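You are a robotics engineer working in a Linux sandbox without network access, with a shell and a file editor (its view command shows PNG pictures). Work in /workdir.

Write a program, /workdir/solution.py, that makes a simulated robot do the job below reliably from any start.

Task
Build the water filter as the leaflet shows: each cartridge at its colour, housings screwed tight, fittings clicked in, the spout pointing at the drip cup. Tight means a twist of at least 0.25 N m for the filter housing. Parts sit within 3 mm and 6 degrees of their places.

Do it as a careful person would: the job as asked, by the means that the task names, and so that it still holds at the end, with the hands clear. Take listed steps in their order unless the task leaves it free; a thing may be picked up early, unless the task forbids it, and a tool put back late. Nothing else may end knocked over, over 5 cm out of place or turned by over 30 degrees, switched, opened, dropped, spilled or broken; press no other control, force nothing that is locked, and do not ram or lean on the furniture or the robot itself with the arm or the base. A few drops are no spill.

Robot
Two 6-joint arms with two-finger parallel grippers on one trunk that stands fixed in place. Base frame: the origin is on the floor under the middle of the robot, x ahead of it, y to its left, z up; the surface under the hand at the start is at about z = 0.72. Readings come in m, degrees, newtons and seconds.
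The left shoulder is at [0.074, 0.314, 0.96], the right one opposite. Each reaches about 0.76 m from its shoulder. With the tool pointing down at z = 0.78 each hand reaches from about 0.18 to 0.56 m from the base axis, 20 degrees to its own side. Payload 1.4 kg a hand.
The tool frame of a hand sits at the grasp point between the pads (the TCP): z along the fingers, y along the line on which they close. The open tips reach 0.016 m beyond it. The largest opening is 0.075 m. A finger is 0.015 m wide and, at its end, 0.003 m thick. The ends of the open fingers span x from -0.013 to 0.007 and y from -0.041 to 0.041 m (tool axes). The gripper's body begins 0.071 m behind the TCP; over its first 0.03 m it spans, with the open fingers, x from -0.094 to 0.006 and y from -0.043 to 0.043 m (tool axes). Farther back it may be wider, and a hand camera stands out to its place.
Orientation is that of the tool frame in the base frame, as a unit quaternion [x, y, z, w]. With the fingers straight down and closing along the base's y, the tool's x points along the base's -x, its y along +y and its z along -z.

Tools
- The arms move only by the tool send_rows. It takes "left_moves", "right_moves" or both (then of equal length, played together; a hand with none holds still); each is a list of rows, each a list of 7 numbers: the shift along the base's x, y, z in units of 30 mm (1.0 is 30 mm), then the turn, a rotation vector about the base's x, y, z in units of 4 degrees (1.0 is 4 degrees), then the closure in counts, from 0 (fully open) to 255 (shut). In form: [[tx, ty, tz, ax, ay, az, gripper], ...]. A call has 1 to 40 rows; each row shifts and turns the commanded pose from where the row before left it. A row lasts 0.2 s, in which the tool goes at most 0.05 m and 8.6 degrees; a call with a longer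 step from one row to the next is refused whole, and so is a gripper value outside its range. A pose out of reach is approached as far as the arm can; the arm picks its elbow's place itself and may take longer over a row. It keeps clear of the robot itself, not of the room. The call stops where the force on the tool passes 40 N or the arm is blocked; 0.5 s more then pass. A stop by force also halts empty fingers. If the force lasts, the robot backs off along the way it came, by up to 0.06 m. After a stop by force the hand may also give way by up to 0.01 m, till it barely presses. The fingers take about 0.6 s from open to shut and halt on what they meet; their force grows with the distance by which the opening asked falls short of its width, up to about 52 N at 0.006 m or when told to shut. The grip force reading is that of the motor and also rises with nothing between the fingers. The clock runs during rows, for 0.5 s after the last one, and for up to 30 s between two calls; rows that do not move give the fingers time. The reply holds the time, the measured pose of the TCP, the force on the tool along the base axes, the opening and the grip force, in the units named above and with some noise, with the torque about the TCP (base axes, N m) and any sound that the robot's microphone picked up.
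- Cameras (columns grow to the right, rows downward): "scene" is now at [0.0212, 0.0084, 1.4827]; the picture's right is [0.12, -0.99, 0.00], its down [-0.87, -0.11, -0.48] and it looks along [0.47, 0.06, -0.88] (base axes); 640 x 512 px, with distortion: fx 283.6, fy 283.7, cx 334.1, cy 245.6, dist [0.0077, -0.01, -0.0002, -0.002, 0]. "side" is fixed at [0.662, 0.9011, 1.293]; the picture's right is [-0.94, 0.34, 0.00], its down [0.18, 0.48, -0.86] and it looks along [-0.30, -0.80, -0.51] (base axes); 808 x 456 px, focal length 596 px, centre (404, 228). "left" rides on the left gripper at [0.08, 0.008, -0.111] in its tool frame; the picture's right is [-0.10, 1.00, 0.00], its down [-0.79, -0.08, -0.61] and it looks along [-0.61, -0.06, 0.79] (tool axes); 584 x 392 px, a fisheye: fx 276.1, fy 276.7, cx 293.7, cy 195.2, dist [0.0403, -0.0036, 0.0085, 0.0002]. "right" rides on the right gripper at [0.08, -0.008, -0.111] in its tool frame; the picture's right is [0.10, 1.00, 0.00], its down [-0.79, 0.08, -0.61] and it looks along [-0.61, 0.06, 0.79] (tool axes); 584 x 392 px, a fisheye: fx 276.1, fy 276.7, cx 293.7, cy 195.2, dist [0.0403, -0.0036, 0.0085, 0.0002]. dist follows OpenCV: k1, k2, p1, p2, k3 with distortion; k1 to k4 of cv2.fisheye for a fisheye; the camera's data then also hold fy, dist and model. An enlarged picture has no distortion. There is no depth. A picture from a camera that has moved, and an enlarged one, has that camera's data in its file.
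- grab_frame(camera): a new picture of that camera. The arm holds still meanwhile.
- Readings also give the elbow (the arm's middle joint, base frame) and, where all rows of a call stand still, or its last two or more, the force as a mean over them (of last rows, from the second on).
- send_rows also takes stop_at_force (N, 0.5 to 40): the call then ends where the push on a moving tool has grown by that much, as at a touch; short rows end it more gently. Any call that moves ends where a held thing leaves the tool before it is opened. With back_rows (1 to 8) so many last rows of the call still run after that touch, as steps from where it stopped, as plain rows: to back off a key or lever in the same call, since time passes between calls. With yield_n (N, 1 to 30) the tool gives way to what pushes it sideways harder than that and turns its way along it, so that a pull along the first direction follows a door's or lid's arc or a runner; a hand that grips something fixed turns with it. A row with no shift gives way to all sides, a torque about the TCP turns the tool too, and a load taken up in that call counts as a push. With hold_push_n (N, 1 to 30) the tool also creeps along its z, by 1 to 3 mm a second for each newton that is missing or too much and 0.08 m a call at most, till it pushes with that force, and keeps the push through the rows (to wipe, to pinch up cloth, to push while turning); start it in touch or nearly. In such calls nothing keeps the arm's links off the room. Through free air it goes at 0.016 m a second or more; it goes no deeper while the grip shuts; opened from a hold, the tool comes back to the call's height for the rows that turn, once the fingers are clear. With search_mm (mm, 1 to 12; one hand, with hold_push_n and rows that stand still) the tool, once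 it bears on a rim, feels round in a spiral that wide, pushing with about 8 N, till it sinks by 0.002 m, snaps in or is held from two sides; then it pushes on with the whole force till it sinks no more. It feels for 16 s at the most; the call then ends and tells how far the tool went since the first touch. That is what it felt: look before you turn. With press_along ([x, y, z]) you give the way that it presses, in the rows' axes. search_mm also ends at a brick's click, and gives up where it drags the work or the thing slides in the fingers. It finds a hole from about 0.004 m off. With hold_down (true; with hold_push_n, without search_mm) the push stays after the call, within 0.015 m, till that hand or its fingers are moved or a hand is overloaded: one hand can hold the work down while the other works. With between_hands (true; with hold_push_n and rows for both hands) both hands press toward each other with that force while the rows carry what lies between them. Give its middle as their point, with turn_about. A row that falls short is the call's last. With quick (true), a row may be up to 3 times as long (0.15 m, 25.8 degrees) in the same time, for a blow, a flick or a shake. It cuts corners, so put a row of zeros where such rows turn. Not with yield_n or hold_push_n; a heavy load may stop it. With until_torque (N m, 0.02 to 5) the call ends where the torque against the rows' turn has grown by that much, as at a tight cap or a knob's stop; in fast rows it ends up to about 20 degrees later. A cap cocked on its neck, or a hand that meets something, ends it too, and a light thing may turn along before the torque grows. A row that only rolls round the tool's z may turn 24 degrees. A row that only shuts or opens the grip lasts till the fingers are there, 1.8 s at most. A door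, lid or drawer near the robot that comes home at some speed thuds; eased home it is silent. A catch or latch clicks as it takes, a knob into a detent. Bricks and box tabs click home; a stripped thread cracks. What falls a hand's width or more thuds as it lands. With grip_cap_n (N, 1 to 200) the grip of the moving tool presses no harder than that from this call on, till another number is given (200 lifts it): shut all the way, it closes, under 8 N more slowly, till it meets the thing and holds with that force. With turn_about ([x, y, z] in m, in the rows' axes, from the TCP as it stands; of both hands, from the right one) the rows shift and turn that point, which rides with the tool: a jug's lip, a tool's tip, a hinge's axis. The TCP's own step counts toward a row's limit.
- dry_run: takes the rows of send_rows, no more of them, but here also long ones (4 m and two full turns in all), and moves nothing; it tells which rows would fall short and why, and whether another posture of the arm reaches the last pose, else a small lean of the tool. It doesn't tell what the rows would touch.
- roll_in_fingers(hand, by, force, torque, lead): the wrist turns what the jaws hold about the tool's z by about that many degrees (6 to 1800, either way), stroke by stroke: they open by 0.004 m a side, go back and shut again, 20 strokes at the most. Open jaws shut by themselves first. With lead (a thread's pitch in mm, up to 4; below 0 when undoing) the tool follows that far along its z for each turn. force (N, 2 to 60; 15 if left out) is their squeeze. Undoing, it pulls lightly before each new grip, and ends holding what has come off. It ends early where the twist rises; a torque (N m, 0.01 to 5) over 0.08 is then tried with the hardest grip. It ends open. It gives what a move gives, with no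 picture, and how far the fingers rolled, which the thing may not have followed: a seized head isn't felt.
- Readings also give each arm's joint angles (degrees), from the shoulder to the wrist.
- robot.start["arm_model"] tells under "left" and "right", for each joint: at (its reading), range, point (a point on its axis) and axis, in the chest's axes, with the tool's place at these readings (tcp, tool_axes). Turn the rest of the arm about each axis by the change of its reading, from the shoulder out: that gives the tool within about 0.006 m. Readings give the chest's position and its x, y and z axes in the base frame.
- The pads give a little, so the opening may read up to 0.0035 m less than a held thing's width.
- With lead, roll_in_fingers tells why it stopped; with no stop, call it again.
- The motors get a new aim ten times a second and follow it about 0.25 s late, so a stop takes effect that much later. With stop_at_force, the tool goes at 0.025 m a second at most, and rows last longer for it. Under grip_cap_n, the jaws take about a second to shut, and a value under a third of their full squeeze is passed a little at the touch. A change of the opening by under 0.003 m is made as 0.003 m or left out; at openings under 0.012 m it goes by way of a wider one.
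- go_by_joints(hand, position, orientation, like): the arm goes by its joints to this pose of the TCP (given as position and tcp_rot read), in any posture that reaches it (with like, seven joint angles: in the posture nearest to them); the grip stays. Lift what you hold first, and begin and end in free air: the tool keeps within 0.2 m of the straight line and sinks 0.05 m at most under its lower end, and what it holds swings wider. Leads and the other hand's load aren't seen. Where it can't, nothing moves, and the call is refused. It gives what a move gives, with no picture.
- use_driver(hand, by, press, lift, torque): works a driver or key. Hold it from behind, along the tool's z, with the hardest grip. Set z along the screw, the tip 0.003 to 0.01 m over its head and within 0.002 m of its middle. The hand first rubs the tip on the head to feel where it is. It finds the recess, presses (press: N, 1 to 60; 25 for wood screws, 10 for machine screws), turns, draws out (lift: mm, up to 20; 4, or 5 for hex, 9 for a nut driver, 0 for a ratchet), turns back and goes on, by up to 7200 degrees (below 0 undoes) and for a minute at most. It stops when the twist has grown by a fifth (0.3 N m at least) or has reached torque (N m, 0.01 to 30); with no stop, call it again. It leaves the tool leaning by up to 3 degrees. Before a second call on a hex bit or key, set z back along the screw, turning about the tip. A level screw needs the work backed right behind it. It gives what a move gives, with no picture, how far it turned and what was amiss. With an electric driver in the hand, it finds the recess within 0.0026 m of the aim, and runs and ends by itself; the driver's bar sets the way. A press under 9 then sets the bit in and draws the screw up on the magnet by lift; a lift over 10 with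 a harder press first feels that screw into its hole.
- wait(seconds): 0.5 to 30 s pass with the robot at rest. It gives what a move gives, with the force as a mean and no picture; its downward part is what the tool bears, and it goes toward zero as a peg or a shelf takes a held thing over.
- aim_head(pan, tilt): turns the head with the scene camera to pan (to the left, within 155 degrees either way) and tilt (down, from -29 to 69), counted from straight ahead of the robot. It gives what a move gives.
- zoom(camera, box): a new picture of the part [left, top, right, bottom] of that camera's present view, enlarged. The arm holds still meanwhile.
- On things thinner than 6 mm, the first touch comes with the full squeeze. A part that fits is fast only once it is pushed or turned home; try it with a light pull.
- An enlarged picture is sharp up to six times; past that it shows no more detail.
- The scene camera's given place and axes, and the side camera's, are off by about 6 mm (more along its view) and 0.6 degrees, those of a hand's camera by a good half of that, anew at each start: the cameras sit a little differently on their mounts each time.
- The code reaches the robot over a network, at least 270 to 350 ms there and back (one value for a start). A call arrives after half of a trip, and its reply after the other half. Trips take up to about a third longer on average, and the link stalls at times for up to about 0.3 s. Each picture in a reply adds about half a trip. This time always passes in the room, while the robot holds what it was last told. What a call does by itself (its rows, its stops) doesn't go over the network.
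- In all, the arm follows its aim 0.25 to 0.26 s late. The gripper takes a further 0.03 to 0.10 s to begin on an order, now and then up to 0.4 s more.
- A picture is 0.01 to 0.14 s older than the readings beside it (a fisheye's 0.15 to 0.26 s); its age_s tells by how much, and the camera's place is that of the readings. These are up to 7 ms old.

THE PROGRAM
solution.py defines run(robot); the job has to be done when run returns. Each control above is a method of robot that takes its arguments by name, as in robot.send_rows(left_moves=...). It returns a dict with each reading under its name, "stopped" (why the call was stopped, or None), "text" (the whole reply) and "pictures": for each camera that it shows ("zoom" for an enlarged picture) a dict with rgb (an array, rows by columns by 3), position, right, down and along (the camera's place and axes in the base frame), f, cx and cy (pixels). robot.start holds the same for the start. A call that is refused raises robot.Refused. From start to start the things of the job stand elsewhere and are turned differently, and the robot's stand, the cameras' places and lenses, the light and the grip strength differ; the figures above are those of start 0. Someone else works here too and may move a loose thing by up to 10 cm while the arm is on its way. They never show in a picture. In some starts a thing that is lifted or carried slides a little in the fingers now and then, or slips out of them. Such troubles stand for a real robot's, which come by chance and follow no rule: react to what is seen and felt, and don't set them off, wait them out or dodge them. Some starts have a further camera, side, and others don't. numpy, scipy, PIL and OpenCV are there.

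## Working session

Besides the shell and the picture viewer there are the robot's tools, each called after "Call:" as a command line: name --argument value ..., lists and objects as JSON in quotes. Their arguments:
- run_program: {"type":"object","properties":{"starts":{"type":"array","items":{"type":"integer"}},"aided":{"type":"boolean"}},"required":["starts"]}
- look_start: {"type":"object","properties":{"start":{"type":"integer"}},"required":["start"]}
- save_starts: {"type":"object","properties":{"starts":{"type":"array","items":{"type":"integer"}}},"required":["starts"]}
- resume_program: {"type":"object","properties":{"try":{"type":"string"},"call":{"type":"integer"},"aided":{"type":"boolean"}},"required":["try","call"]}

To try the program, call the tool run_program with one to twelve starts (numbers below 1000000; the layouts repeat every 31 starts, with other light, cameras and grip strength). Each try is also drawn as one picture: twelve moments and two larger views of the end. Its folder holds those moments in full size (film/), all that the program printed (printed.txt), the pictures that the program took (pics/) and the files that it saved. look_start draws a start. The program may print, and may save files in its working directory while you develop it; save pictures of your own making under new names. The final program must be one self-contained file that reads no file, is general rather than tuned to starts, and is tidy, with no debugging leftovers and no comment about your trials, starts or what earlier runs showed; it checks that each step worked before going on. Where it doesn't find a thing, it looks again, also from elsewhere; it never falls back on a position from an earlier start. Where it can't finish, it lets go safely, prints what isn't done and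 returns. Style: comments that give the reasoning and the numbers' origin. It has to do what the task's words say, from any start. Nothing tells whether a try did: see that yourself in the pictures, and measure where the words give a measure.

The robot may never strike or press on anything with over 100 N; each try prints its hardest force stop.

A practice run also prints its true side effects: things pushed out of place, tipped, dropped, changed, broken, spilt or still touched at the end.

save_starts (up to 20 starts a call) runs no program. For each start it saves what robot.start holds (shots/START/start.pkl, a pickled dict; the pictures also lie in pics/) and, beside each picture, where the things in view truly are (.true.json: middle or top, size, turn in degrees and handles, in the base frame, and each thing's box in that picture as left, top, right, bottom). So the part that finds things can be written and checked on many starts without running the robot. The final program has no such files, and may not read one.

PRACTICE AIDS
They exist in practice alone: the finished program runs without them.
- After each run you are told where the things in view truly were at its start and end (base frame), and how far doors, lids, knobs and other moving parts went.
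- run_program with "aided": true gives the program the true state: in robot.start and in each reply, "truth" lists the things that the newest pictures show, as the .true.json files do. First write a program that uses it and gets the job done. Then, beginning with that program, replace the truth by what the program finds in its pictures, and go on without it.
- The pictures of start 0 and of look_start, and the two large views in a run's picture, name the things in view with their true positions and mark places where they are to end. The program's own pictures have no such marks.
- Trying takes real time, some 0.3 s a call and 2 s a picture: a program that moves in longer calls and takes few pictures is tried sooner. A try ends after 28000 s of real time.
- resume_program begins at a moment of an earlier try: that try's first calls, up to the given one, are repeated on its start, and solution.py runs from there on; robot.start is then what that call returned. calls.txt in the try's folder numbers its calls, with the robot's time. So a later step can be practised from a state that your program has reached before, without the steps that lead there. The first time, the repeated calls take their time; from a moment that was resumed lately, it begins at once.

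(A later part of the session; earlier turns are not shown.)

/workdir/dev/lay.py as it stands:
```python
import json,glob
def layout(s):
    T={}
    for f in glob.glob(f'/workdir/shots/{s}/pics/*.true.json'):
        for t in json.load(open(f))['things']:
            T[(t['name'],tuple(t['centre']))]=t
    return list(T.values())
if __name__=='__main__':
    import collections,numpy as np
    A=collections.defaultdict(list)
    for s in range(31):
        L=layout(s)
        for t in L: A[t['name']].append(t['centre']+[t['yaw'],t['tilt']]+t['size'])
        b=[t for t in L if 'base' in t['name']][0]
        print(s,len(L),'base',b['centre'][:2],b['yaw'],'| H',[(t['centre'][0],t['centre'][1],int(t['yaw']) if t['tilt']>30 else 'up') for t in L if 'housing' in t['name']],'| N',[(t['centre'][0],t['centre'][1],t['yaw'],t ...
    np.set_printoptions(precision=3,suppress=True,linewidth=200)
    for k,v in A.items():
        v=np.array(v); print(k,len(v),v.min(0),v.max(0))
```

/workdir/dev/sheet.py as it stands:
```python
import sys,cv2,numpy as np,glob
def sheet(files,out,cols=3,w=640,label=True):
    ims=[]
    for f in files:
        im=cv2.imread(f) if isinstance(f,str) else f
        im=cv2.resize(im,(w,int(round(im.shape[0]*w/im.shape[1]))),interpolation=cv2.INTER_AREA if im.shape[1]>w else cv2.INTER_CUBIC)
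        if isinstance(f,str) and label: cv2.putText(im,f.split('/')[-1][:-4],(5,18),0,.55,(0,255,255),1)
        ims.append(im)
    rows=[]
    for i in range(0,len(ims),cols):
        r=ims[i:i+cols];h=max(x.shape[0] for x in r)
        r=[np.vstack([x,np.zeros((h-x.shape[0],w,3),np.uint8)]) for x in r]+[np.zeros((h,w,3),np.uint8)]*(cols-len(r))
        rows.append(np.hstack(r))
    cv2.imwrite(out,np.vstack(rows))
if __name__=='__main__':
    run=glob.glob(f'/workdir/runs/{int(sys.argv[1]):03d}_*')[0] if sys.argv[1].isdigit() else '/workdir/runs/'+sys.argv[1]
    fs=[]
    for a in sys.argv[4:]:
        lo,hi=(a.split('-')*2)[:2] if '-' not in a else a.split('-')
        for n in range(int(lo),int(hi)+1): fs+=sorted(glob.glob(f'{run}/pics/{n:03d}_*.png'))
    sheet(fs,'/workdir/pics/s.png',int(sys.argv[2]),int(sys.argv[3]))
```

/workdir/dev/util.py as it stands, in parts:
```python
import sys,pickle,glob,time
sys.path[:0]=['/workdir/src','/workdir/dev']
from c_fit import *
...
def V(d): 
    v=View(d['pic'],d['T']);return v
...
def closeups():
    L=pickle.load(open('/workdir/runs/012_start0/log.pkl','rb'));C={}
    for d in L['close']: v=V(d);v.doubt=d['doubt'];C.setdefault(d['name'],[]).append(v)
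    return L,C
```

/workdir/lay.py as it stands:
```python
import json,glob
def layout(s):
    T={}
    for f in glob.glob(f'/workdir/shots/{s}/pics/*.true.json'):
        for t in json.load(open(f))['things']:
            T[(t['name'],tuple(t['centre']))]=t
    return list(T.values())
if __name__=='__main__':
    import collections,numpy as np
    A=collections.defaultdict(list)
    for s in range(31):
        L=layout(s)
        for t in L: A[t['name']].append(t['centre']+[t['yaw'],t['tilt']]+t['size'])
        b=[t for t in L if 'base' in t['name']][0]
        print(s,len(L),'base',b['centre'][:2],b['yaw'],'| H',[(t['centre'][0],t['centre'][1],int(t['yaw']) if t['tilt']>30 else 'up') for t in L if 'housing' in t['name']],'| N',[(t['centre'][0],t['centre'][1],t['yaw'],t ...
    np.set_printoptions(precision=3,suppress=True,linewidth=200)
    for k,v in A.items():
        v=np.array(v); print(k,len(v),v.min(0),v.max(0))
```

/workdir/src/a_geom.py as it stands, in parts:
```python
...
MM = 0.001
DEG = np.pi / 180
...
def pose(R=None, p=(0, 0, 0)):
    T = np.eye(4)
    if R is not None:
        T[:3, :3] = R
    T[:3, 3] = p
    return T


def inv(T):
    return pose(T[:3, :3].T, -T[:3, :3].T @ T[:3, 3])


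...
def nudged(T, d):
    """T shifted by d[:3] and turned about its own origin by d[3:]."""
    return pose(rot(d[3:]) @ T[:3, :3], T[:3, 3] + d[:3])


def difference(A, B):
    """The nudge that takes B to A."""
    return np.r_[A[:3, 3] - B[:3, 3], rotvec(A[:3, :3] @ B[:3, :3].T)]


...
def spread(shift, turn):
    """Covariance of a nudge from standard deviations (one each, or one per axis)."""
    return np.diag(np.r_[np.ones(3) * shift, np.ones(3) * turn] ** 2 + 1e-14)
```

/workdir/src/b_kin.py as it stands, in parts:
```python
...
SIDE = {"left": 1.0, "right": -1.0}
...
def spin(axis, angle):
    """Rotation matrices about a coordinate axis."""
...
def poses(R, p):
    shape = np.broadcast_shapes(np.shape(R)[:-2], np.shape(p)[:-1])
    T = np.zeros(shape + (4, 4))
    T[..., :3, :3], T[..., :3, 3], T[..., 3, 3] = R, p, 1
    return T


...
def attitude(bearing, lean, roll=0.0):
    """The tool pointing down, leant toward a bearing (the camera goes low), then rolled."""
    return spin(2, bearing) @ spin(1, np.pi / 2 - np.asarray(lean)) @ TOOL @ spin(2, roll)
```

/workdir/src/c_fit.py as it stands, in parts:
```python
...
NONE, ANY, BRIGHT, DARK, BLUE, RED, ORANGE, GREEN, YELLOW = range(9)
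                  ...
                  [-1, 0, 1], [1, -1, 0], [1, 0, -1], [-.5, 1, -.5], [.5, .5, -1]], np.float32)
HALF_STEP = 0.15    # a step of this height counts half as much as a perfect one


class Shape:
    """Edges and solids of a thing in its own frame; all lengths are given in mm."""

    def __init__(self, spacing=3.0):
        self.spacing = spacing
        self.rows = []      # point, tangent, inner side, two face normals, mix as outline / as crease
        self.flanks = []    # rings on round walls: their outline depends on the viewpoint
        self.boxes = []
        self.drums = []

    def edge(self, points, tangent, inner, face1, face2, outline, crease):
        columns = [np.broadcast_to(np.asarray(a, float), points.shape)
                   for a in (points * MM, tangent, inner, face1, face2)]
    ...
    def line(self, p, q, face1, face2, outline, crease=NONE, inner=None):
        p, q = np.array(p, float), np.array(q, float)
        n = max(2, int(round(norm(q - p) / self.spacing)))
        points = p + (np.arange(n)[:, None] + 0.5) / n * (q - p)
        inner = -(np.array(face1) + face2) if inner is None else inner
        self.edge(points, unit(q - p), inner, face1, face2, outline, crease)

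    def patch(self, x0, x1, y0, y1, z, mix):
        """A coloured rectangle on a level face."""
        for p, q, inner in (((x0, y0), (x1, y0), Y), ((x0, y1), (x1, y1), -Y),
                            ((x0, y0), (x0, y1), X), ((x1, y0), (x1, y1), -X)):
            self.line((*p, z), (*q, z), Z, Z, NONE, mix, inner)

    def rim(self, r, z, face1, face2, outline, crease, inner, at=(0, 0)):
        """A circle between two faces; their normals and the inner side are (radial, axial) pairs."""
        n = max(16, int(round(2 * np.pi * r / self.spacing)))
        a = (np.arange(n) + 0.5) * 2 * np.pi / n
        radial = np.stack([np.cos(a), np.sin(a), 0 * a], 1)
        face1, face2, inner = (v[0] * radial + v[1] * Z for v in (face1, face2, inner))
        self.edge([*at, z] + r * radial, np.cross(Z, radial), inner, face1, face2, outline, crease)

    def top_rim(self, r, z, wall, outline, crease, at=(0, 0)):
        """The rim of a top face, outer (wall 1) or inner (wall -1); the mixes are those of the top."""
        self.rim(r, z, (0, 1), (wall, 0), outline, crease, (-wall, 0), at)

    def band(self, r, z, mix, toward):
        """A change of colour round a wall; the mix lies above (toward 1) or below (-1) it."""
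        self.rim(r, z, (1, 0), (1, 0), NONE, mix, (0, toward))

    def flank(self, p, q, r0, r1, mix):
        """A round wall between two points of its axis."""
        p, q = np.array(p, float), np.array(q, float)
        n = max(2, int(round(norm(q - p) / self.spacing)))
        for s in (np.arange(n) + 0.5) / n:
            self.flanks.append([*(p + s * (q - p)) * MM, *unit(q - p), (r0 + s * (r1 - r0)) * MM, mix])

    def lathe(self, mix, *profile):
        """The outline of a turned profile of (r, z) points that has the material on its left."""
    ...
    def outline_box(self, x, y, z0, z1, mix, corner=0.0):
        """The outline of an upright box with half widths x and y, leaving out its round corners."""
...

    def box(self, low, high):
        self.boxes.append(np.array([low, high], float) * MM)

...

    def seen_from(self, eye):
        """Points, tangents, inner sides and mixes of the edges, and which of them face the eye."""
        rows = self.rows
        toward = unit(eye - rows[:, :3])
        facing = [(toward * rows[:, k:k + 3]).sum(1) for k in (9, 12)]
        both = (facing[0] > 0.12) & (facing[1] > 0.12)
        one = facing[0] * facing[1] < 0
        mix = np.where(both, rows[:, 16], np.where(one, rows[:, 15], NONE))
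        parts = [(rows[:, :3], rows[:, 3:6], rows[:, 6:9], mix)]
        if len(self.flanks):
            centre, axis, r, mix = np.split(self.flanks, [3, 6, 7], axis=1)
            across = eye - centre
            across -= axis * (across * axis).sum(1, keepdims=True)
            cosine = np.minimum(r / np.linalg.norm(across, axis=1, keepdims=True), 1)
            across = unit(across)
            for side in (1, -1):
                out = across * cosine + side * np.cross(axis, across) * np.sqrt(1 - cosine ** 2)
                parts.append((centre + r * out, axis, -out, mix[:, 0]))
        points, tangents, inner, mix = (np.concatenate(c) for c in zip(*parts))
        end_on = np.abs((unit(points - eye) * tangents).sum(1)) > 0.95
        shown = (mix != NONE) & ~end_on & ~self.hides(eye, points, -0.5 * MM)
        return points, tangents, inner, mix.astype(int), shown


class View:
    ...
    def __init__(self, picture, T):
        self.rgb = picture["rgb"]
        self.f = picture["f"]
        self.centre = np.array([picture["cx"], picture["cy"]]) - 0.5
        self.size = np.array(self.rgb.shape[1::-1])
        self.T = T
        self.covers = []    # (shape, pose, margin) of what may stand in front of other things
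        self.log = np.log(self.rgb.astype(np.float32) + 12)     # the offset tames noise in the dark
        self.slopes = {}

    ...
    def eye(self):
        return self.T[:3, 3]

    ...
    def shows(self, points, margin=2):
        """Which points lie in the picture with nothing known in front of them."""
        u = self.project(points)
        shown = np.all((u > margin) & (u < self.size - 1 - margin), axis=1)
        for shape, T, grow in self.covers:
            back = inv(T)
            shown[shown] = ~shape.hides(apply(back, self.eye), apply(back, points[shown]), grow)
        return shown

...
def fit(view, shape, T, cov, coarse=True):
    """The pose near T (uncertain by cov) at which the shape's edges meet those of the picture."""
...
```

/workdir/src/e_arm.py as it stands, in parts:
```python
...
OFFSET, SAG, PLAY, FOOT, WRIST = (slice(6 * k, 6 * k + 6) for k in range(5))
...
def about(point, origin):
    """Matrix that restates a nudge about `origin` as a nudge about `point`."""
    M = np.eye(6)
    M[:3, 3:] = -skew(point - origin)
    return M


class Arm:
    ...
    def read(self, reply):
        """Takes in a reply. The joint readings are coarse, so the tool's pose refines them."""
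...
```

View /workdir/start0/pics/000_scene.png

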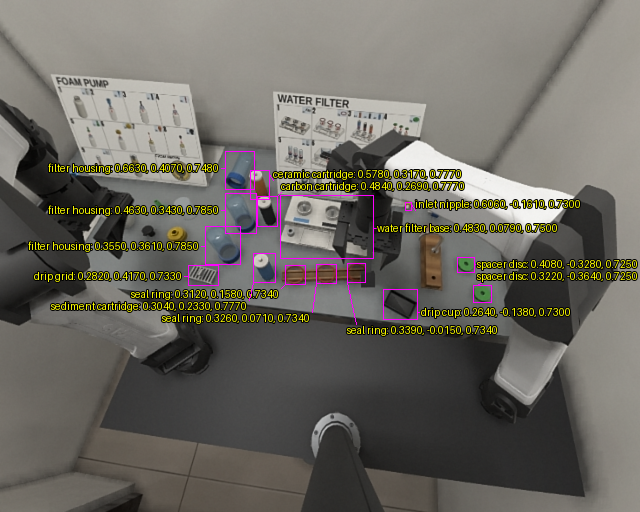

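View /workdir/start0/pics/000_side.png

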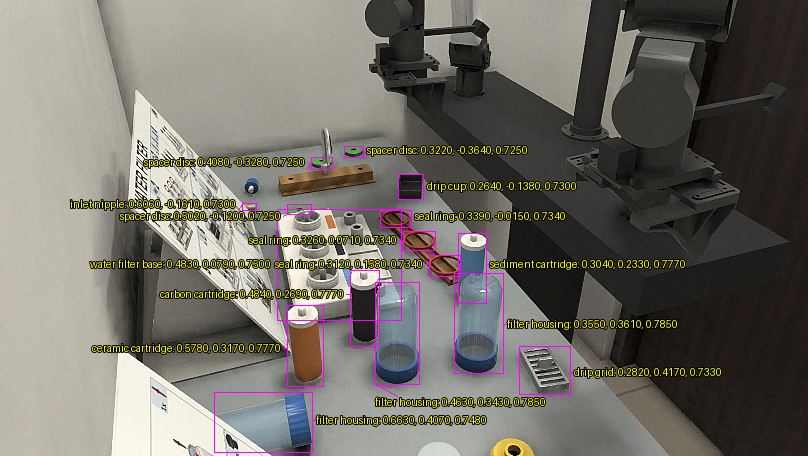

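```bash
cd /workdir && python3 dev/lay.py | cut -c1-220 | tail -45
```

```text
0 16 base [0.483, 0.079] -94.0 | H [(0.355, 0.361, 'up'), (0.463, 0.343, 'up'), (0.663, 0.407, -4)] | N [(0.606, -0.161, 82.0, 90)]
1 16 base [0.418, 0.067] -96.0 | H [(0.276, 0.451, 134), (0.5, 0.264, 'up'), (0.479, 0.426, 38)] | N [(0.493, -0.258, -42.0, 90)]
2 16 base [0.451, 0.015] -96.0 | H [(0.296, 0.381, 133), (0.431, 0.346, -101), (0.57, 0.324, -153)] | N [(0.522, -0.404, -20.0, 90)]
3 16 base [0.414, 0.078] -88.0 | H [(0.276, 0.451, 171), (0.417, 0.376, -81), (0.556, 0.358, -108)] | N [(0.345, -0.134, 48.0, 90)]
4 16 base [0.41, 0.01] -90.0 | H [(0.312, 0.31, 'up'), (0.395, 0.292, 'up'), (0.608, 0.324, 27)] | N [(0.412, -0.231, 111.0, 90)]
5 16 base [0.46, 0.01] -90.0 | H [(0.322, 0.329, 5), (0.531, 0.407, -175), (0.511, 0.325, 'up')] | N [(0.375, -0.159, 47.0, 90)]
6 16 base [0.398, 0.049] -98.0 | H [(0.249, 0.466, 101), (0.387, 0.417, -163), (0.549, 0.428, -140)] | N [(0.579, -0.193, -70.0, 90)]
7 16 base [0.438, 0.061] -87.0 | H [(0.268, 0.372, -111), (0.377, 0.358, 'up'), (0.599, 0.384, 84)] | N [(0.446, -0.164, -68.0, 90)]
8 16 base [0.436, 0.059] -88.0 | H [(0.298, 0.434, 124), (0.432, 0.404, -94), (0.547, 0.396, 69)] | N [(0.332, -0.034, 157.0, 90)]
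9 16 base [0.461, -0.053] 90.0 | H [(0.298, 0.361, 80), (0.415, 0.228, 'up'), (0.577, 0.299, -155)] | N [(0.358, -0.495, -9.0, 90)]
10 16 base [0.46, 0.01] -90.0 | H [(0.265, 0.256, 'up'), (0.409, 0.392, 168), (0.604, 0.347, 166)] | N [(0.589, -0.335, 109.0, 90)]
11 16 base [0.463, 0.017] -90.0 | H [(0.334, 0.381, -158), (0.479, 0.38, -130), (0.628, 0.362, -40)] | N [(0.517, -0.303, -120.0, 79)]
12 16 base [0.487, -0.012] 92.0 | H [(0.302, 0.391, 99), (0.443, 0.305, 'up'), (0.535, 0.308, 11)] | N [(0.452, -0.38, 158.0, 90)]
13 16 base [0.413, -0.031] -82.0 | H [(0.27, 0.309, 163), (0.397, 0.339, 33), (0.529, 0.342, 152)] | N [(0.329, -0.198, 171.0, 90)]
14 16 base [0.419, 0.07] -93.0 | H [(0.321, 0.357, 'up'), (0.438, 0.385, 45), (0.652, 0.349, -154)] | N [(0.249, -0.228, 152.0, 90)]
15 16 base [0.485, 0.077] -95.0 | H [(0.366, 0.425, 80), (0.461, 0.39, 'up'), (0.684, 0.355, -58)] | N [(0.228, -0.038, -152.0, 90)]
16 16 base [0.456, 0.07] 76.0 | H [(0.359, 0.374, 94), (0.529, 0.32, 'up'), (0.52, 0.433, 28)] | N [(0.543, -0.235, 79.0, 90)]
17 16 base [0.484, -0.049] -95.0 | H [(0.33, 0.363, 58), (0.452, 0.35, 'up'), (0.648, 0.356, 142)] | N [(0.294, -0.268, 178.0, 90)]
18 16 base [0.427, 0.036] -87.0 | H [(0.31, 0.366, 28), (0.443, 0.305, 'up'), (0.476, 0.389, 124)] | N [(0.501, -0.35, 95.0, 90)]
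19 16 base [0.439, 0.046] -93.0 | H [(0.304, 0.324, 65), (0.4, 0.325, 'up'), (0.595, 0.371, -50)] | N [(0.186, 0.004, -127.0, 90)]
20 16 base [0.463, 0.066] -88.0 | H [(0.364, 0.441, -162), (0.502, 0.445, 60), (0.622, 0.298, -140)] | N [(0.362, -0.188, 12.0, 90)]
21 16 base [0.459, -0.012] -86.0 | H [(0.319, 0.269, -90), (0.409, 0.363, 135), (0.615, 0.315, 8)] | N [(0.233, -0.228, -103.0, 90)]
22 16 base [0.473, 0.02] -81.0 | H [(0.336, 0.367, -103), (0.473, 0.396, 162), (0.633, 0.306, -6)] | N [(0.463, -0.175, -41.0, 90)]
23 16 base [0.428, 0.017] -88.0 | H [(0.397, 0.377, 14), (0.464, 0.296, 'up'), (0.554, 0.364, 100)] | N [(0.177, -0.264, 41.0, 90)]
24 16 base [0.494, 0.014] -92.0 | H [(0.326, 0.335, 2), (0.443, 0.305, 'up'), (0.6, 0.316, 108)] | N [(0.515, -0.214, -120.0, 90)]
25 16 base [0.477, -0.008] -90.0 | H [(0.352, 0.337, 'up'), (0.442, 0.339, -55), (0.606, 0.343, -69)] | N [(0.228, 0.015, -62.0, 90)]
26 16 base [0.443, 0.01] -91.0 | H [(0.411, 0.399, -20), (0.426, 0.295, 'up'), (0.57, 0.376, 103)] | N [(0.323, -0.385, 114.0, 90)]
27 16 base [0.437, 0.043] -90.0 | H [(0.252, 0.436, 116), (0.413, 0.364, 149), (0.609, 0.411, -74)] | N [(0.446, -0.183, 16.0, 90)]
28 16 base [0.475, 0.0] -93.0 | H [(0.356, 0.394, -38), (0.432, 0.292, 'up'), (0.599, 0.284, -167)] | N [(0.427, -0.355, 35.0, 90)]
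29 16 base [0.491, 0.032] -92.0 | H [(0.317, 0.303, 'up'), (0.443, 0.305, 'up'), (0.528, 0.358, 42)] | N [(0.299, -0.374, 153.0, 90)]
30 16 base [0.404, 0.041] -86.0 | H [(0.235, 0.39, -106), (0.388, 0.42, 12), (0.528, 0.388, 136)] | N [(0.418, -0.308, -110.0, 90)]
water filter base 31 [  0.398  -0.053   0.75  -98.      0.      0.28    0.16    0.06 ] [ 0.494  0.079  0.75  92.     0.     0.28   0.16   0.06 ]
seal ring 93 [   0.21    -0.133    0.734 -101.       0.       0.057    0.057    0.004] [  0.339   0.213   0.734 -80.      0.      0.057   0.057   0.004]
sediment cartridge 31 [   0.216    0.195    0.777 -175.       0.       0.037    0.037    0.115] [  0.44    0.33    0.777 180.      0.      0.037   0.037   0.115]
spacer disc 93 [   0.202   -0.474    0.725 -177.       0.       0.046    0.046    0.01 ] [  0.683  -0.035   0.725 168.      0.      0.046   0.046   0.01 ]
carbon cartridge 31 [   0.329    0.143    0.777 -165.       0.       0.037    0.037    0.115] [  0.558   0.326   0.777 178.      0.      0.037   0.037   0.115]
ceramic cartridge 31 [   0.458    0.184    0.777 -162.       0.       0.037    0.037    0.115] [  0.66    0.36    0.777 172.      0.      0.037   0.037   0.115]
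drip cup 31 [   0.215   -0.249    0.73  -172.       0.       0.078    0.049    0.02 ] [  0.364  -0.082   0.73  173.      0.      0.078   0.049   0.02 ]
drip grid 31 [   0.206    0.159    0.733 -168.       0.       0.07     0.041    0.026] [  0.469   0.417   0.733 178.      0.      0.07    0.041   0.026]
filter housing 93 [   0.235    0.228    0.748 -175.       0.       0.058    0.058    0.13 ] [  0.684   0.466   0.785 171.     91.      0.058   0.058   0.13 ]
inlet nipple 31 [   0.177   -0.495    0.73  -152.      79.       0.02     0.02     0.052] [  0.606   0.015   0.74  178.     90.      0.02    0.02    0.052]
```

```bash
cd /workdir && python3 - <<'E'
import sys;sys.path[:0]=['dev']
from util import *
L,C=closeups()
print({k:len(v) for k,v in C.items()})
ims=[v.rgb[...,::-1].copy() for v in C['leaflet']]
sheet(ims[:2],'pics/s.png',2,800)
E
```

```text
{'grid': 3, 'sed': 3, 'carbon': 3, 'hstand': 3, 'hlie': 3, 'ring': 3, 'leaflet': 3, 'cup': 3, 'rack': 3, 'disc': 3, 'nipple': 3, 'knob': 3, 'spout': 3, 'frame': 3}
```

View /workdir/pics/s.png

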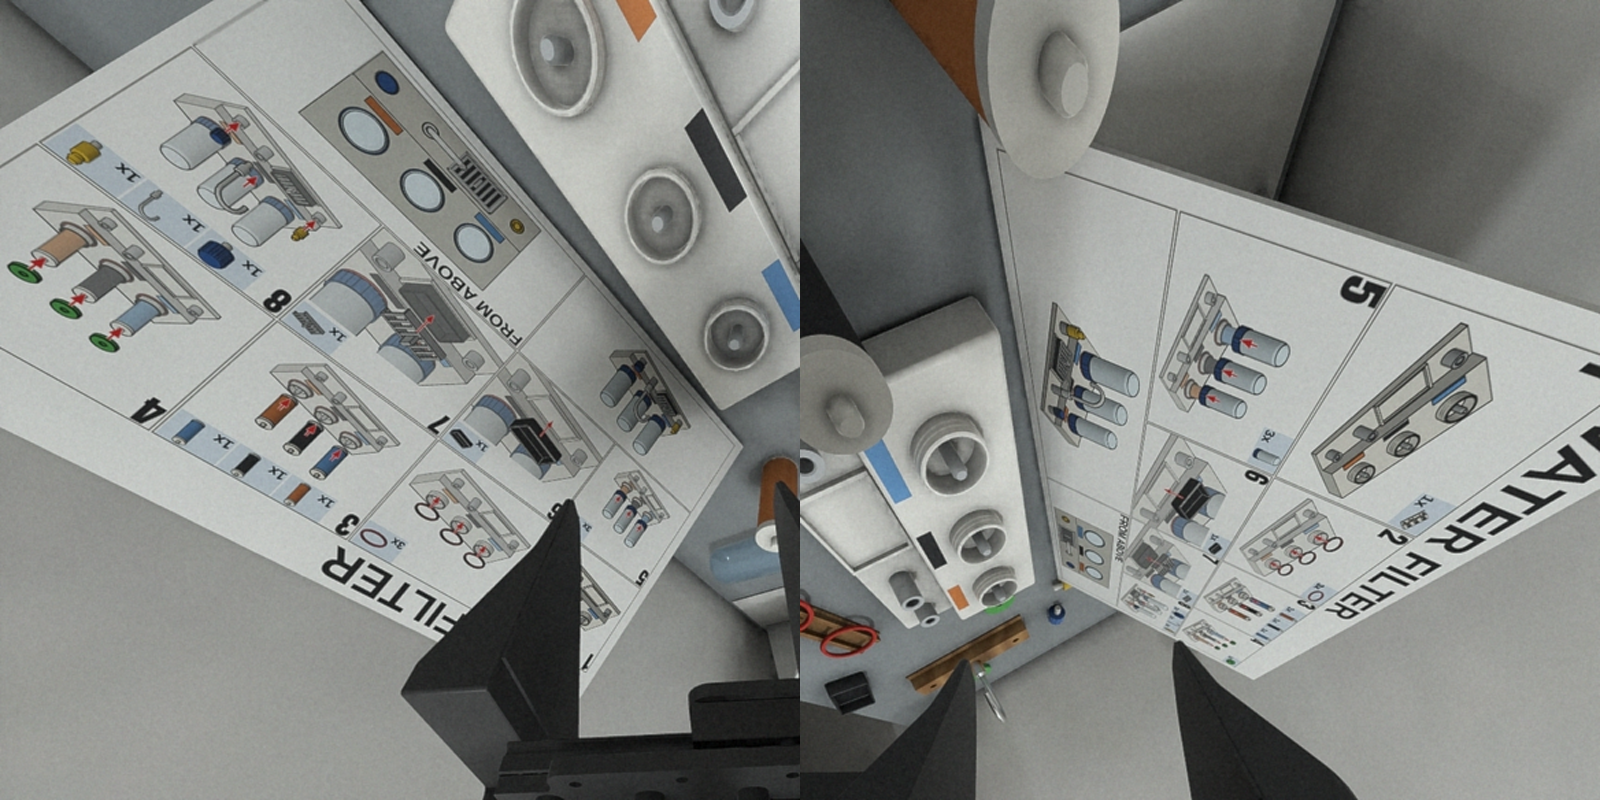

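```bash
cd /workdir && python3 - <<'E'
import sys;sys.path[:0]=['dev']
from util import *
L,C=closeups()
ims=[v.rgb[...,::-1].copy() for v in C['ring'][:2]+C['rack'][:1]+C['spout'][1:2]+C['frame'][:1]+C['grid'][:1]+C['cup'][:1]+C['knob'][:1]]
sheet(ims,'pics/s.png',4,400)
E
```

```text
(no output)
```

View /workdir/pics/s.png

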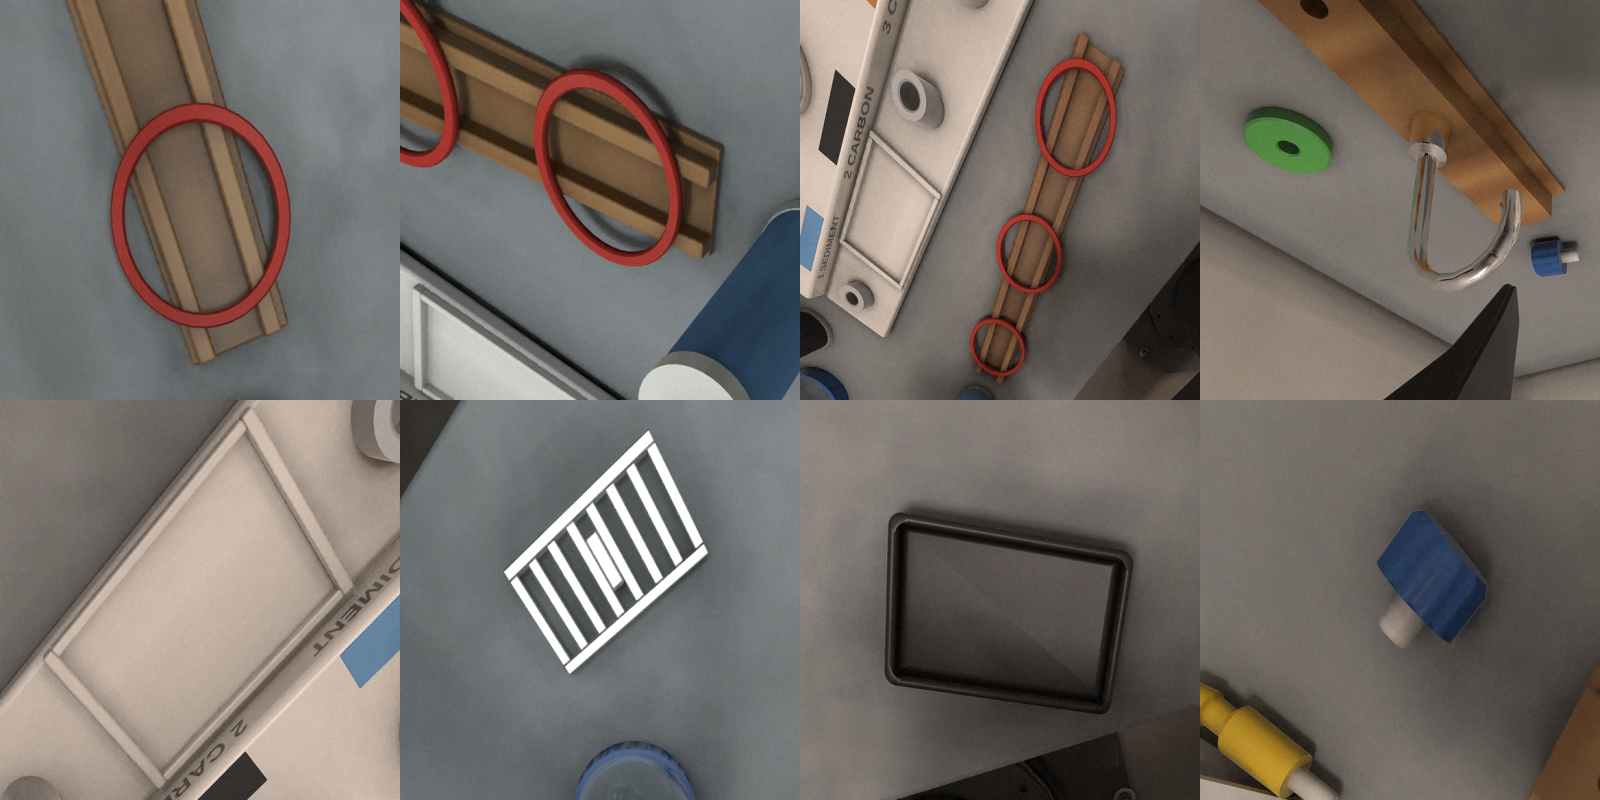

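```bash
cd /workdir && python3 - <<'E'
import re
s=open('src/c_fit.py').read()
old=s[s.index("    def box(self, low, high):"):s.index("    def seen_from(self, eye):")]
new='''    def box(self, low, high, colour=None):
        low, high = np.array(low, float), np.array(high, float)
        self.boxes.append((low * MM, high * MM))
        if colour is not None:
            for axis in range(3):
                for end, sign in ((low, -1), (high, 1)):
                    ticks = [[end[k]] if k == axis else self.ticks(low[k], high[k]) for k in range(3)]
                    self.paint(np.stack(np.meshgrid(*ticks), -1).reshape(-1, 3), sign * np.eye(3)[axis], colour)

    def drum(self, r, z0, z1, colour=None, bore=0.0, at=(0, 0)):
        self.drums.append((*np.multiply([*at, bore, r, z0, z1], MM), colour != GLASS))
        if colour is not None:
            circles = [(r, z, 1, 0) for z in self.ticks(z0, z1)]
            circles += [(s, z, 0, up) for s in self.ticks(bore, r) for z, up in ((z0, -1), (z1, 1))]
            for s, z, out, up in circles:
                a = np.linspace(0, 2 * np.pi, max(3, int(6.3 * s / self.pitch)), endpoint=False)
                radial = np.stack([np.cos(a), np.sin(a), 0 * a], 1)
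                self.paint([*at, z] + s * radial, out * radial + up * Z, colour)

    def ticks(self, low, high):
        n = max(1, int(round((high - low) / self.pitch)))
        return low + (np.arange(n) + 0.5) / n * (high - low)

    def paint(self, points, normals, colour):
        self.skin.append(np.column_stack([points * MM, np.broadcast_to(normals, points.shape),
                                          np.full(len(points), colour)]))

    def close(self):
        self.rows = np.vstack(self.rows + [np.zeros((0, 17))])
        self.flanks = np.array(self.flanks).reshape(-1, 8)
        self.skin = np.vstack(self.skin + [np.zeros((0, 7))])
        ends = [end for box in self.boxes for end in box]
        ends += [(x + s * r, y + s * r, z) for x, y, _, r, z0, z1, _ in self.drums for s, z in ((-1, z0), (1, z1))]
        self.corners = np.stack(np.meshgrid(*zip(np.min(ends, 0), np.max(ends, 0))), -1).reshape(-1, 3)
        self.centre = self.corners.mean(0)
        return self

    def distance(self, points):
        """Distance of points (own frame) from the solids; negative inside them."""
        beyond = [np.maximum(low - points, points - high) for low, high in self.boxes]
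        for x, y, bore, r, z0, z1, _ in self.drums:
            s, z = np.hypot(points[:, 0] - x, points[:, 1] - y), points[:, 2]
            beyond.append(np.stack([np.maximum(s - r, bore - s) if bore else s - r, np.maximum(z0 - z, z - z1)], 1))
        return np.min([np.sqrt((np.maximum(b, 0) ** 2).sum(1)) + np.minimum(b.max(1), 0) for b in beyond], 0)

    def hides(self, eye, points, grow):
        """Which points lie behind the solids, grown by `grow`, as seen from the eye (own frame)."""
        d = points - eye
        d = np.where(np.abs(d) < 1e-9, 1e-9, d)
        hidden = np.zeros(len(points), bool)
        for low, high in self.boxes:
            t0, t1 = (low - grow - eye) / d, (high + grow - eye) / d
            enter, leave = np.minimum(t0, t1).max(1), np.maximum(t0, t1).min(1)
            hidden |= (enter < leave) & (enter < 1) & (leave > 0)
        a = d[:, 0] ** 2 + d[:, 1] ** 2
        for x, y, bore, r, z0, z1, opaque in self.drums:
            if not opaque:
                continue
            hollow = bore > r / 2       # a thin wall counts as the surface along its middle
            ox, oy = eye[0] - x, eye[1] - y
            b = ox * d[:, 0] + oy * d[:, 1]
            square = b * b - a * (ox * ox + oy * oy - ((r + bore) / 2 if hollow else r + grow) ** 2)
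            root = np.sqrt(np.maximum(square, 0))
            t0, t1 = (-b - root) / a, (-b + root) / a
            s0, s1 = (z0 - grow - eye[2]) / d[:, 2], (z1 + grow - eye[2]) / d[:, 2]
            s0, s1 = np.maximum(np.minimum(s0, s1), 0), np.minimum(np.maximum(s0, s1), 1)
            if hollow:
                hidden |= (square > 0) & (((t0 > s0) & (t0 < s1)) | ((t1 > s0) & (t1 < s1)))
            else:
                hidden |= (square > 0) & (np.maximum(t0, s0) < np.minimum(t1, s1))
        return hidden

'''
s=s.replace(old,new)
s=s.replace('''    def __init__(self, spacing=3.0):
        self.spacing = spacing
''','''    def __init__(self, spacing=3.0, pitch=12.0):
        self.spacing, self.pitch = spacing, pitch   # between edge points, and between skin points
''')
s=s.replace('''        self.drums = []

''','''        self.drums = []
        self.skin = []      # point, normal and colour of places on the solids

''')
s=s.replace('''HALF_STEP = 0.15    # a step of this height counts half as much as a perfect one
''','''HALF_STEP = 0.15    # a step of this height counts half as much as a perfect one
WHITE, BLACK, NAVY, GLASS, CLAY, WOOD, RUBBER, LEAF, BRASS, METAL = range(10)   # colours of surfaces
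''')
s=s.replace('''        self.covers = []    # (shape, pose, margin) of what may stand in front of other things
''','''        self.covers = []    # (shape, pose, margin) of what may stand in front of other things
        self.free = np.ones(self.rgb.shape[:2], np.uint8)       # zero where the fingers are
''')
s=s.replace('''        shown = np.all((u > margin) & (u < self.size - 1 - margin), axis=1)
''','''        shown = np.all((u > margin) & (u < self.size - 1 - margin), axis=1)
        shown[shown] = self.free[tuple(u[shown, ::-1].astype(int).T)] > 0
''')
open('src/c_fit.py','w').write(s)
E
cat > src/d_shapes.py <<'E'
from b_kin import *
from c_fit import *

# ----------------------------------------------------------------------------------------------
# The things of the job. Sizes (mm) are those at which the edges meet close pictures of them.
# ----------------------------------------------------------------------------------------------
TABLE = 0.72
COLLAR_X, COLLAR_Y, DECK, COLLAR_TOP, POST_TOP = (-88, 0, 88), 30, 36, 52.7, 59.9
SOCKET_Y, SHELF, FRAME_X, FRAME_Y, FRAME_TOP = -50, 14, -37, -50.6, 18.4
SOCKETS = {"nipple": (-112, 31.6, 5.16), "spout": (45, 43.6, 6.14), "knob": (112, 31.6, 5.16)}  # x, top, bore
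STEM, CAP_TOP, PIN_TOP, BLOCK_TOP = 14, 102.8, 115, 25.5


def base_shape():
    s = Shape(3, 20)
    for x, mix, colour in zip(COLLAR_X, (BLUE, DARK, ORANGE), (NAVY, BLACK, CLAY)):
        s.patch(x - 23.8, x + 23.8, -16.4, -3.75, DECK, mix)
        s.paint(np.array([[x + u, v, DECK] for u in range(-18, 19, 4) for v in (-13, -10, -7)]), Z, colour)
        s.top_rim(20.81, COLLAR_TOP, -1, BRIGHT, BRIGHT, (x, COLLAR_Y))
        s.top_rim(3.64, POST_TOP, 1, NONE, BRIGHT, (x, COLLAR_Y))
        s.drum(24.1, DECK, COLLAR_TOP, bore=20.8, at=(x, COLLAR_Y))
        s.drum(5, DECK, POST_TOP - 1, at=(x, COLLAR_Y))
    for x, top, bore in SOCKETS.values():
        s.top_rim(bore, top, -1, BRIGHT, BRIGHT, (x, SOCKET_Y))
        s.top_rim(10.82, top, 1, ANY, BRIGHT, (x, SOCKET_Y))
        s.flank((x, SOCKET_Y, SHELF + 3), (x, SOCKET_Y, top), 10.82, 10.82, DARK)
        s.drum(10.82, SHELF, top, at=(x, SOCKET_Y))
    s.spacing = 8
    s.line((-135, 79.55, 33.6), (135, 79.55, 33.6), Z, Y, BRIGHT)
    for side in (1, -1):
        s.line((side * 139.7, -15, 33.6), (side * 139.7, 75, 33.6), Z, side * X, BRIGHT)
        s.line((side * 139.7, -75, 12.65), (side * 139.7, -25, 12.65), Z, side * X, BRIGHT)
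        s.line((FRAME_X + side * 40.15, FRAME_Y - 22, FRAME_TOP), (FRAME_X + side * 40.15, FRAME_Y + 22, FRAME_TOP),
               Z, -side * X, NONE, BRIGHT, side * X)
        s.line((FRAME_X - 36, FRAME_Y + side * 25.6, FRAME_TOP), (FRAME_X + 36, FRAME_Y + side * 25.6, FRAME_TOP),
               Z, -side * Y, NONE, BRIGHT, side * Y)
    s.paint(np.array([[x, y, z] for x in range(-130, 131, 20) for y, z in ((70, DECK), (-65, SHELF))]), Z, WHITE)
    s.box((-139, -20, 0), (139, 79, DECK - 0.5))
    s.box((-139, -79, 0), (139, 0, SHELF - 1))
    return s.close()


def ring_shape():
    s = Shape(2.5, 8)
    s.lathe(RED, (24.4, 3.15), (24.4, .85), (25.25, 0), (27.7, 0), (28.55, .85), (28.55, 3.15), (27.7, 4),
            (25.25, 4), (24.4, 3.15), (24.4, .85))
    s.drum(28.5, 0, 4, RUBBER, bore=24.4)
    return s.close()


def cartridge_shape(mix, colour):
    s = Shape(2.5)
    s.flank((0, 0, 8), (0, 0, 95.7), 17.93, 17.93, mix)
    s.band(17.93, 8, mix, 1)
    s.band(18.73, 95.7, mix, -1)
    s.top_rim(18.73, CAP_TOP, 1, BRIGHT, BRIGHT)
    s.rim(18.73, 0, (0, -1), (1, 0), BRIGHT, NONE, (-1, 1))
    s.flank((0, 0, CAP_TOP + 1), (0, 0, PIN_TOP - 2), 4.9, 4.9, ANY)
    s.top_rim(3.8, PIN_TOP, 1, NONE, BRIGHT)
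    s.drum(17.93, 0, 8)
    s.drum(17.93, 8, 95.7, colour)
    s.drum(18.73, 95.7, CAP_TOP, WHITE)
    s.drum(4.3, CAP_TOP, PIN_TOP)
    return s.close()


def disc_shape():
    s = Shape(2, 9)
    s.lathe(GREEN, (0, 0), (21.95, 0), (22.75, .8), (22.75, 9), (21.95, 9.8), (0, 9.8))
    s.top_rim(5.6, 9.3, -1, BRIGHT, BRIGHT)
    s.drum(22.75, 0, 9.3, LEAF, bore=5.6)
    return s.close()


def housing_shape():
    s = Shape(3, 14)
    s.lathe(BLUE, (24.5, 0), (29, 0), (29, 22), (26.7, 22))
    s.lathe(BLUE, (26.7, 24), (26.7, 114), (23, 125), (9, 130), (0, 130))
    s.rim(24.5, 0, (0, -1), (-1, 0), NONE, BRIGHT, (1, 0))
    s.top_rim(29, 22, 1, NONE, BRIGHT)
    s.top_rim(24.5, 22, -1, BLUE, BLUE)
    s.drum(26.7, 22, 128, GLASS)
    s.pitch = 7
    s.drum(29, 0, 22, NAVY, bore=24.5)
    return s.close()


def cup_shape():
    s = Shape(3)
    s.outline_box(39.1, 24.5, 0, 19.6, DARK, 3.5)
    for k in (1, -1):
        s.line((-33, k * 21.3, 19.6), (33, k * 21.3, 19.6), Z, -k * Y, NONE, BRIGHT, k * Y)
        s.line((k * 35.9, -19, 19.6), (k * 35.9, 19, 19.6), Z, -k * X, NONE, BRIGHT, k * X)
        s.box((-38, k * 22.9 - 1.6, 0), (38, k * 22.9 + 1.6, 19.6), BLACK)
        s.box((k * 37.5 - 1.6, -23.5, 0), (k * 37.5 + 1.6, 23.5, 19.6), BLACK)
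    return s.close()


def grid_shape():
    s = Shape(4)
    bars = np.linspace(-33.06, 33.06, 8)
    for k in (1, -1):
        s.line((-35, k * 20.32, 12.66), (35, k * 20.32, 12.66), Z, k * Y, BRIGHT, BRIGHT, -k * Y)
        s.line((k * 2.7, -8, 26), (k * 2.7, 8, 26), Z, k * X, NONE, BRIGHT, -k * X)
        for x in bars:
            s.line((x + k * 1.88, -16, 12.66), (x + k * 1.88, 16, 12.66), Z, k * X, BRIGHT, BRIGHT, -k * X)
        for x in bars[:-1]:
            s.line((x + 3, k * 16.3, 12.66), (x + 6.4, k * 16.3, 12.66), Z, -k * Y, BRIGHT, BRIGHT, k * Y)
    s.box((-35, -20.3, 0), (35, 20.3, 12.66), METAL)
    s.box((-2.7, -9, 12.66), (2.7, 9, 25.7))
    return s.close()


def stem(s, r):
    """The stem of a fitting; its shoulder is the fitting's origin."""
    s.lathe(ANY, (0, -STEM), (r - 1, -STEM), (r, 1 - STEM), (r, -0.5))
    s.drum(r - 0.3, 0.3 - STEM, 0, METAL)


def knob_shape():
    s = Shape(1.5, 7)
    stem(s, 5)
    s.lathe(BLUE, (5, 0), (13.93, 0), (13.93, 18.9), (11.6, 22.2), (0, 22.2))
    s.drum(13.93, 0, 18.9, NAVY)
    s.drum(11.6, 18.9, 22.2, NAVY)
    return s.close()


def nipple_shape():
    s = Shape(1.5, 6)
    stem(s, 5)
    s.lathe(YELLOW, (5, 0), (10, 0), (10, 21.5), (5.8, 24), (5.8, 31), (6.95, 31.01), (4.75, 38), (0, 38))
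    s.drum(10, 0, 21.5, BRASS)
    s.drum(5.3, 21.5, 38, BRASS)
    return s.close()


def spout_shape():
    """The outlet lies along x."""
    s = Shape(2.5)
    stem(s, 6)
    bend = [(28.4 - 28.4 * np.cos(a), 0, 85 + 28.4 * np.sin(a)) for a in np.linspace(0, np.pi, 13)]
    path = [(0, 0, 20)] + bend + [(56.8, 0, 70)]
    for p, q in zip(path, path[1:]):
        s.flank(p, q, 4.9, 4.9, ANY)
    s.top_rim(10, 18, 1, ANY, ANY)
    s.flank((0, 0, 1), (0, 0, 18), 10, 10, ANY)
    s.rim(10, 0, (0, -1), (1, 0), ANY, NONE, (-1, 1))
    s.drum(10, 0, 18, METAL)
    s.drum(4.9, 18, 88, METAL)
    s.drum(4.9, 70, 88, METAL, at=(56.8, 0))
    for p in bend[1::2]:
        s.box(np.subtract(p, 3.5), np.add(p, 3.5), METAL)
    return s.close()


def block_shape():
    s = Shape(5)
    for k in (1, -1):
        s.line((-97.8, k * 20, BLOCK_TOP), (97.8, k * 20, BLOCK_TOP), Z, k * Y, ANY, BRIGHT, -k * Y)
        s.line((k * 97.8, -20, BLOCK_TOP), (k * 97.8, 20, BLOCK_TOP), Z, k * X, ORANGE, BRIGHT, -k * X)
        s.top_rim(5.55, BLOCK_TOP, -1, BRIGHT, BRIGHT, (k * 75, 0))
    s.outline_box(97.8, 25.5, 0, 4, ORANGE)
    s.box((-97.8, -20, 0), (97.8, 20, BLOCK_TOP), WOOD)
    s.box((-97.8, -25.5, 0), (97.8, 25.5, 4))
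    return s.close()


def rack_shape():
    s = Shape(6)
    s.outline_box(124, 17.5, 0, 4, ORANGE)
    s.box((-124, -17.5, 0), (124, 17.5, 4), WOOD)
    for k in (1, -1):
        s.patch(-124, 124, 12 * k - 3, 12 * k + 3, 12, BRIGHT)
        s.box((-124, 12 * k - 3, 4), (124, 12 * k + 3, 12))
    return s.close()


def finger_shape(opening):
    """Edges of the fingers that their own camera sees, in the tool frame."""
    s = Shape(1.5)
    h, face = opening / MM / 2 + 0.3, (0.6, 0, -0.8)
    for k in (1, -1):
        for p, q, inner in (((-9.1, 0, 13), (-32.1, 0, -20), k * Y), ((5.6, 3.23, 12), (7.6, 5.52, -10), -k * Y),
                            ((7.6, 9.49, -22), (8.6, 16.78, -42), -k * Y), ((5, 0.8, 16), (5, 2.05, 16), -Z)):
            s.line(*((x, k * (h + y), z) for x, y, z in (p, q)), face, face, NONE, DARK, inner)
    s.box((-30, -1, -60), (-28, 1, -58))
    return s.close()


# Grips are poses of the TCP in the thing's frame. The pads' place that takes the thing lies at the
# very tip for low things and deeper for tall ones, which need a long line of contact.
TIP, PAD = np.array([-1.5, 0, 11]) * MM, np.array([-4, 0, 1]) * MM


class Grip:
    def __init__(self, point, width, lean, bearing=0, anchor=TIP, cost=0.0):
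        R = attitude(bearing * DEG, lean * DEG)
        self.T = pose(R, np.multiply(point, MM) - R @ anchor)
        self.width, self.cost = width * MM, cost


def low_grips(x, y, z, width, bearing=0, cost=0.0):
    """Grips at any useful lean whose fingertips reach down to height z."""
    return [Grip((x, y, z + 5 * np.cos(lean * DEG) + 6 * abs(np.sin(lean * DEG))), width, lean, bearing, cost=cost)
            for lean in range(-20, 61, 10)]


def standing(height=0.0):
    return pose(None, Z * height * MM)


def lying(radius):
    return pose(spin(1, np.pi / 2), Z * radius * MM)


class Kind:
    """rests: the ways it can lie on the table; turns: how many turns about its z look alike."""

    def __init__(self, name, shape, rests, turns=1, grips=(), squeeze=0.0):
        self.name, self.shape, self.rests, self.grips, self.squeeze = name, shape, rests, grips, squeeze
        self.turns = poses(spin(2, np.arange(turns) * 2 * np.pi / turns), np.zeros(3))
        self.round = turns == ROUND


ROUND = 36
ACROSS = [*range(-130, -49, 10), *range(-20, 131, 10)]      # leans for things that stand or lie
BASE = Kind("base", base_shape(), [standing(0.7)])
BLOCK = Kind("block", block_shape(), [standing()], 2)
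RACK = Kind("rack", rack_shape(), [standing()], 2)
RING = Kind("seal ring", ring_shape(), [standing(12), standing()], ROUND, low_grips(0, 0, -2, 57), 2)
CARTRIDGES = [Kind(name + " cartridge", cartridge_shape(mix, colour), [standing(), lying(18.7)], ROUND,
                   [Grip((0, 0, z), 36, lean, anchor=PAD) for z in (60, 80) for lean in ACROSS], 25)
              for name, mix, colour in (("sediment", BLUE, NAVY), ("carbon", DARK, BLACK), ("ceramic", ORANGE, CLAY))]
DISC = Kind("spacer disc", disc_shape(), [standing()], ROUND, low_grips(0, 0, 2, 45.5), 20)
HOUSING = Kind("housing", housing_shape(), [standing(), lying(29)], ROUND,
               [Grip((0, 0, z), 53.4, lean, anchor=PAD) for z in (75, 100) for lean in ACROSS], 25)
CUP = Kind("drip cup", cup_shape(), [standing()], 2,
           low_grips(0, 0, 9, 49) + low_grips(0, 22.9, 8, 3.2, cost=0.3) + low_grips(0, -22.9, 8, 3.2, cost=0.3)
           + low_grips(37.5, 0, 8, 3.2, 90, 0.3) + low_grips(-37.5, 0, 8, 3.2, 90, 0.3), 12)
GRID = Kind("drip grid", grid_shape(), [standing()], 2,
            low_grips(0, 0, 15, 5.4, 90) + low_grips(0, 0, 15, 18, cost=0.4), 20)
KNOB = Kind("knob", knob_shape(), [lying(13.93)], ROUND, [Grip((0, 0, 11), 27.9, lean) for lean in ACROSS], 40)
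NIPPLE = Kind("inlet nipple", nipple_shape(), [lying(10)], ROUND,
              [Grip((0, 0, 13), 20, lean) for lean in ACROSS], 40)
SPOUT = Kind("spout", spout_shape(), [], 1,
             [Grip((0, 0, 75), 9.8, lean, bearing, PAD) for lean in range(-20, 71, 10) for bearing in (0, 180)], 50)
E
python3 - <<'E'
import sys;sys.path[:0]=['/workdir/dev','/workdir/src']
from util import *
from e_arm import *
from d_shapes import *
for k in [BASE,BLOCK,RACK,RING,CARTRIDGES[0],DISC,HOUSING,CUP,GRID,KNOB,NIPPLE,SPOUT]: print(k.name,len(k.shape.rows),len(k.shape.skin),len(k.grips),end='; ')
# finger fit vs WRIST
import glob
D=[]
for f in sorted(glob.glob('/workdir/runs/012_*/log.pkl')):
    L=pickle.load(open(f,'rb'))
    for h in SIDE:
        F=[]
        for d in L['fingers']:
            if d['hand']!=h or d['opening']<.07: continue
            v=V(d);M=about(d['tcp'][:3,3],v.eye);r=fit(v,finger_shape(d['opening']),d['tcp'],M@spread(3.5*MM,.4*DEG)@M.T)
            F.append((r.support,inv(d['tcp'])@r.T))
        s,Fi=max(F,key=lambda x:x[0]);W=nudged(np.eye(4),L[h][WRIST])
        D.append(np.r_[difference(Fi,np.eye(4)),difference(W,np.eye(4)),difference(W@Fi,np.eye(4))]/np.tile(np.repeat([MM,DEG],3),3))
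        if s<.8: print(f,h,s)
D=np.array(D);print();print(D.mean(0).round(1));print(D.std(0).round(1))
E
```

```text
base 513 118 0; block 330 172 0; rack 368 174 0; seal ring 532 62 9; sediment cartridge 202 100 50; spacer disc 298 51 9; housing 408 246 50; drip cup 250 136 45; drip grid 200 54 18; knob 203 104 25; inlet nipple 171 95 25; spout 82 97 20; 
[-0.   0.3 -0.1 -0.   0.1  0.1  0.2  0.   0.5  0.   0.1  0.3  0.2  0.3  0.4 -0.   0.2  0.4]
[2.6 1.9 2.8 0.2 0.2 0.2 2.7 1.8 2.7 0.1 0.2 0.9 0.3 0.7 0.7 0.2 0.1 0.9]
```

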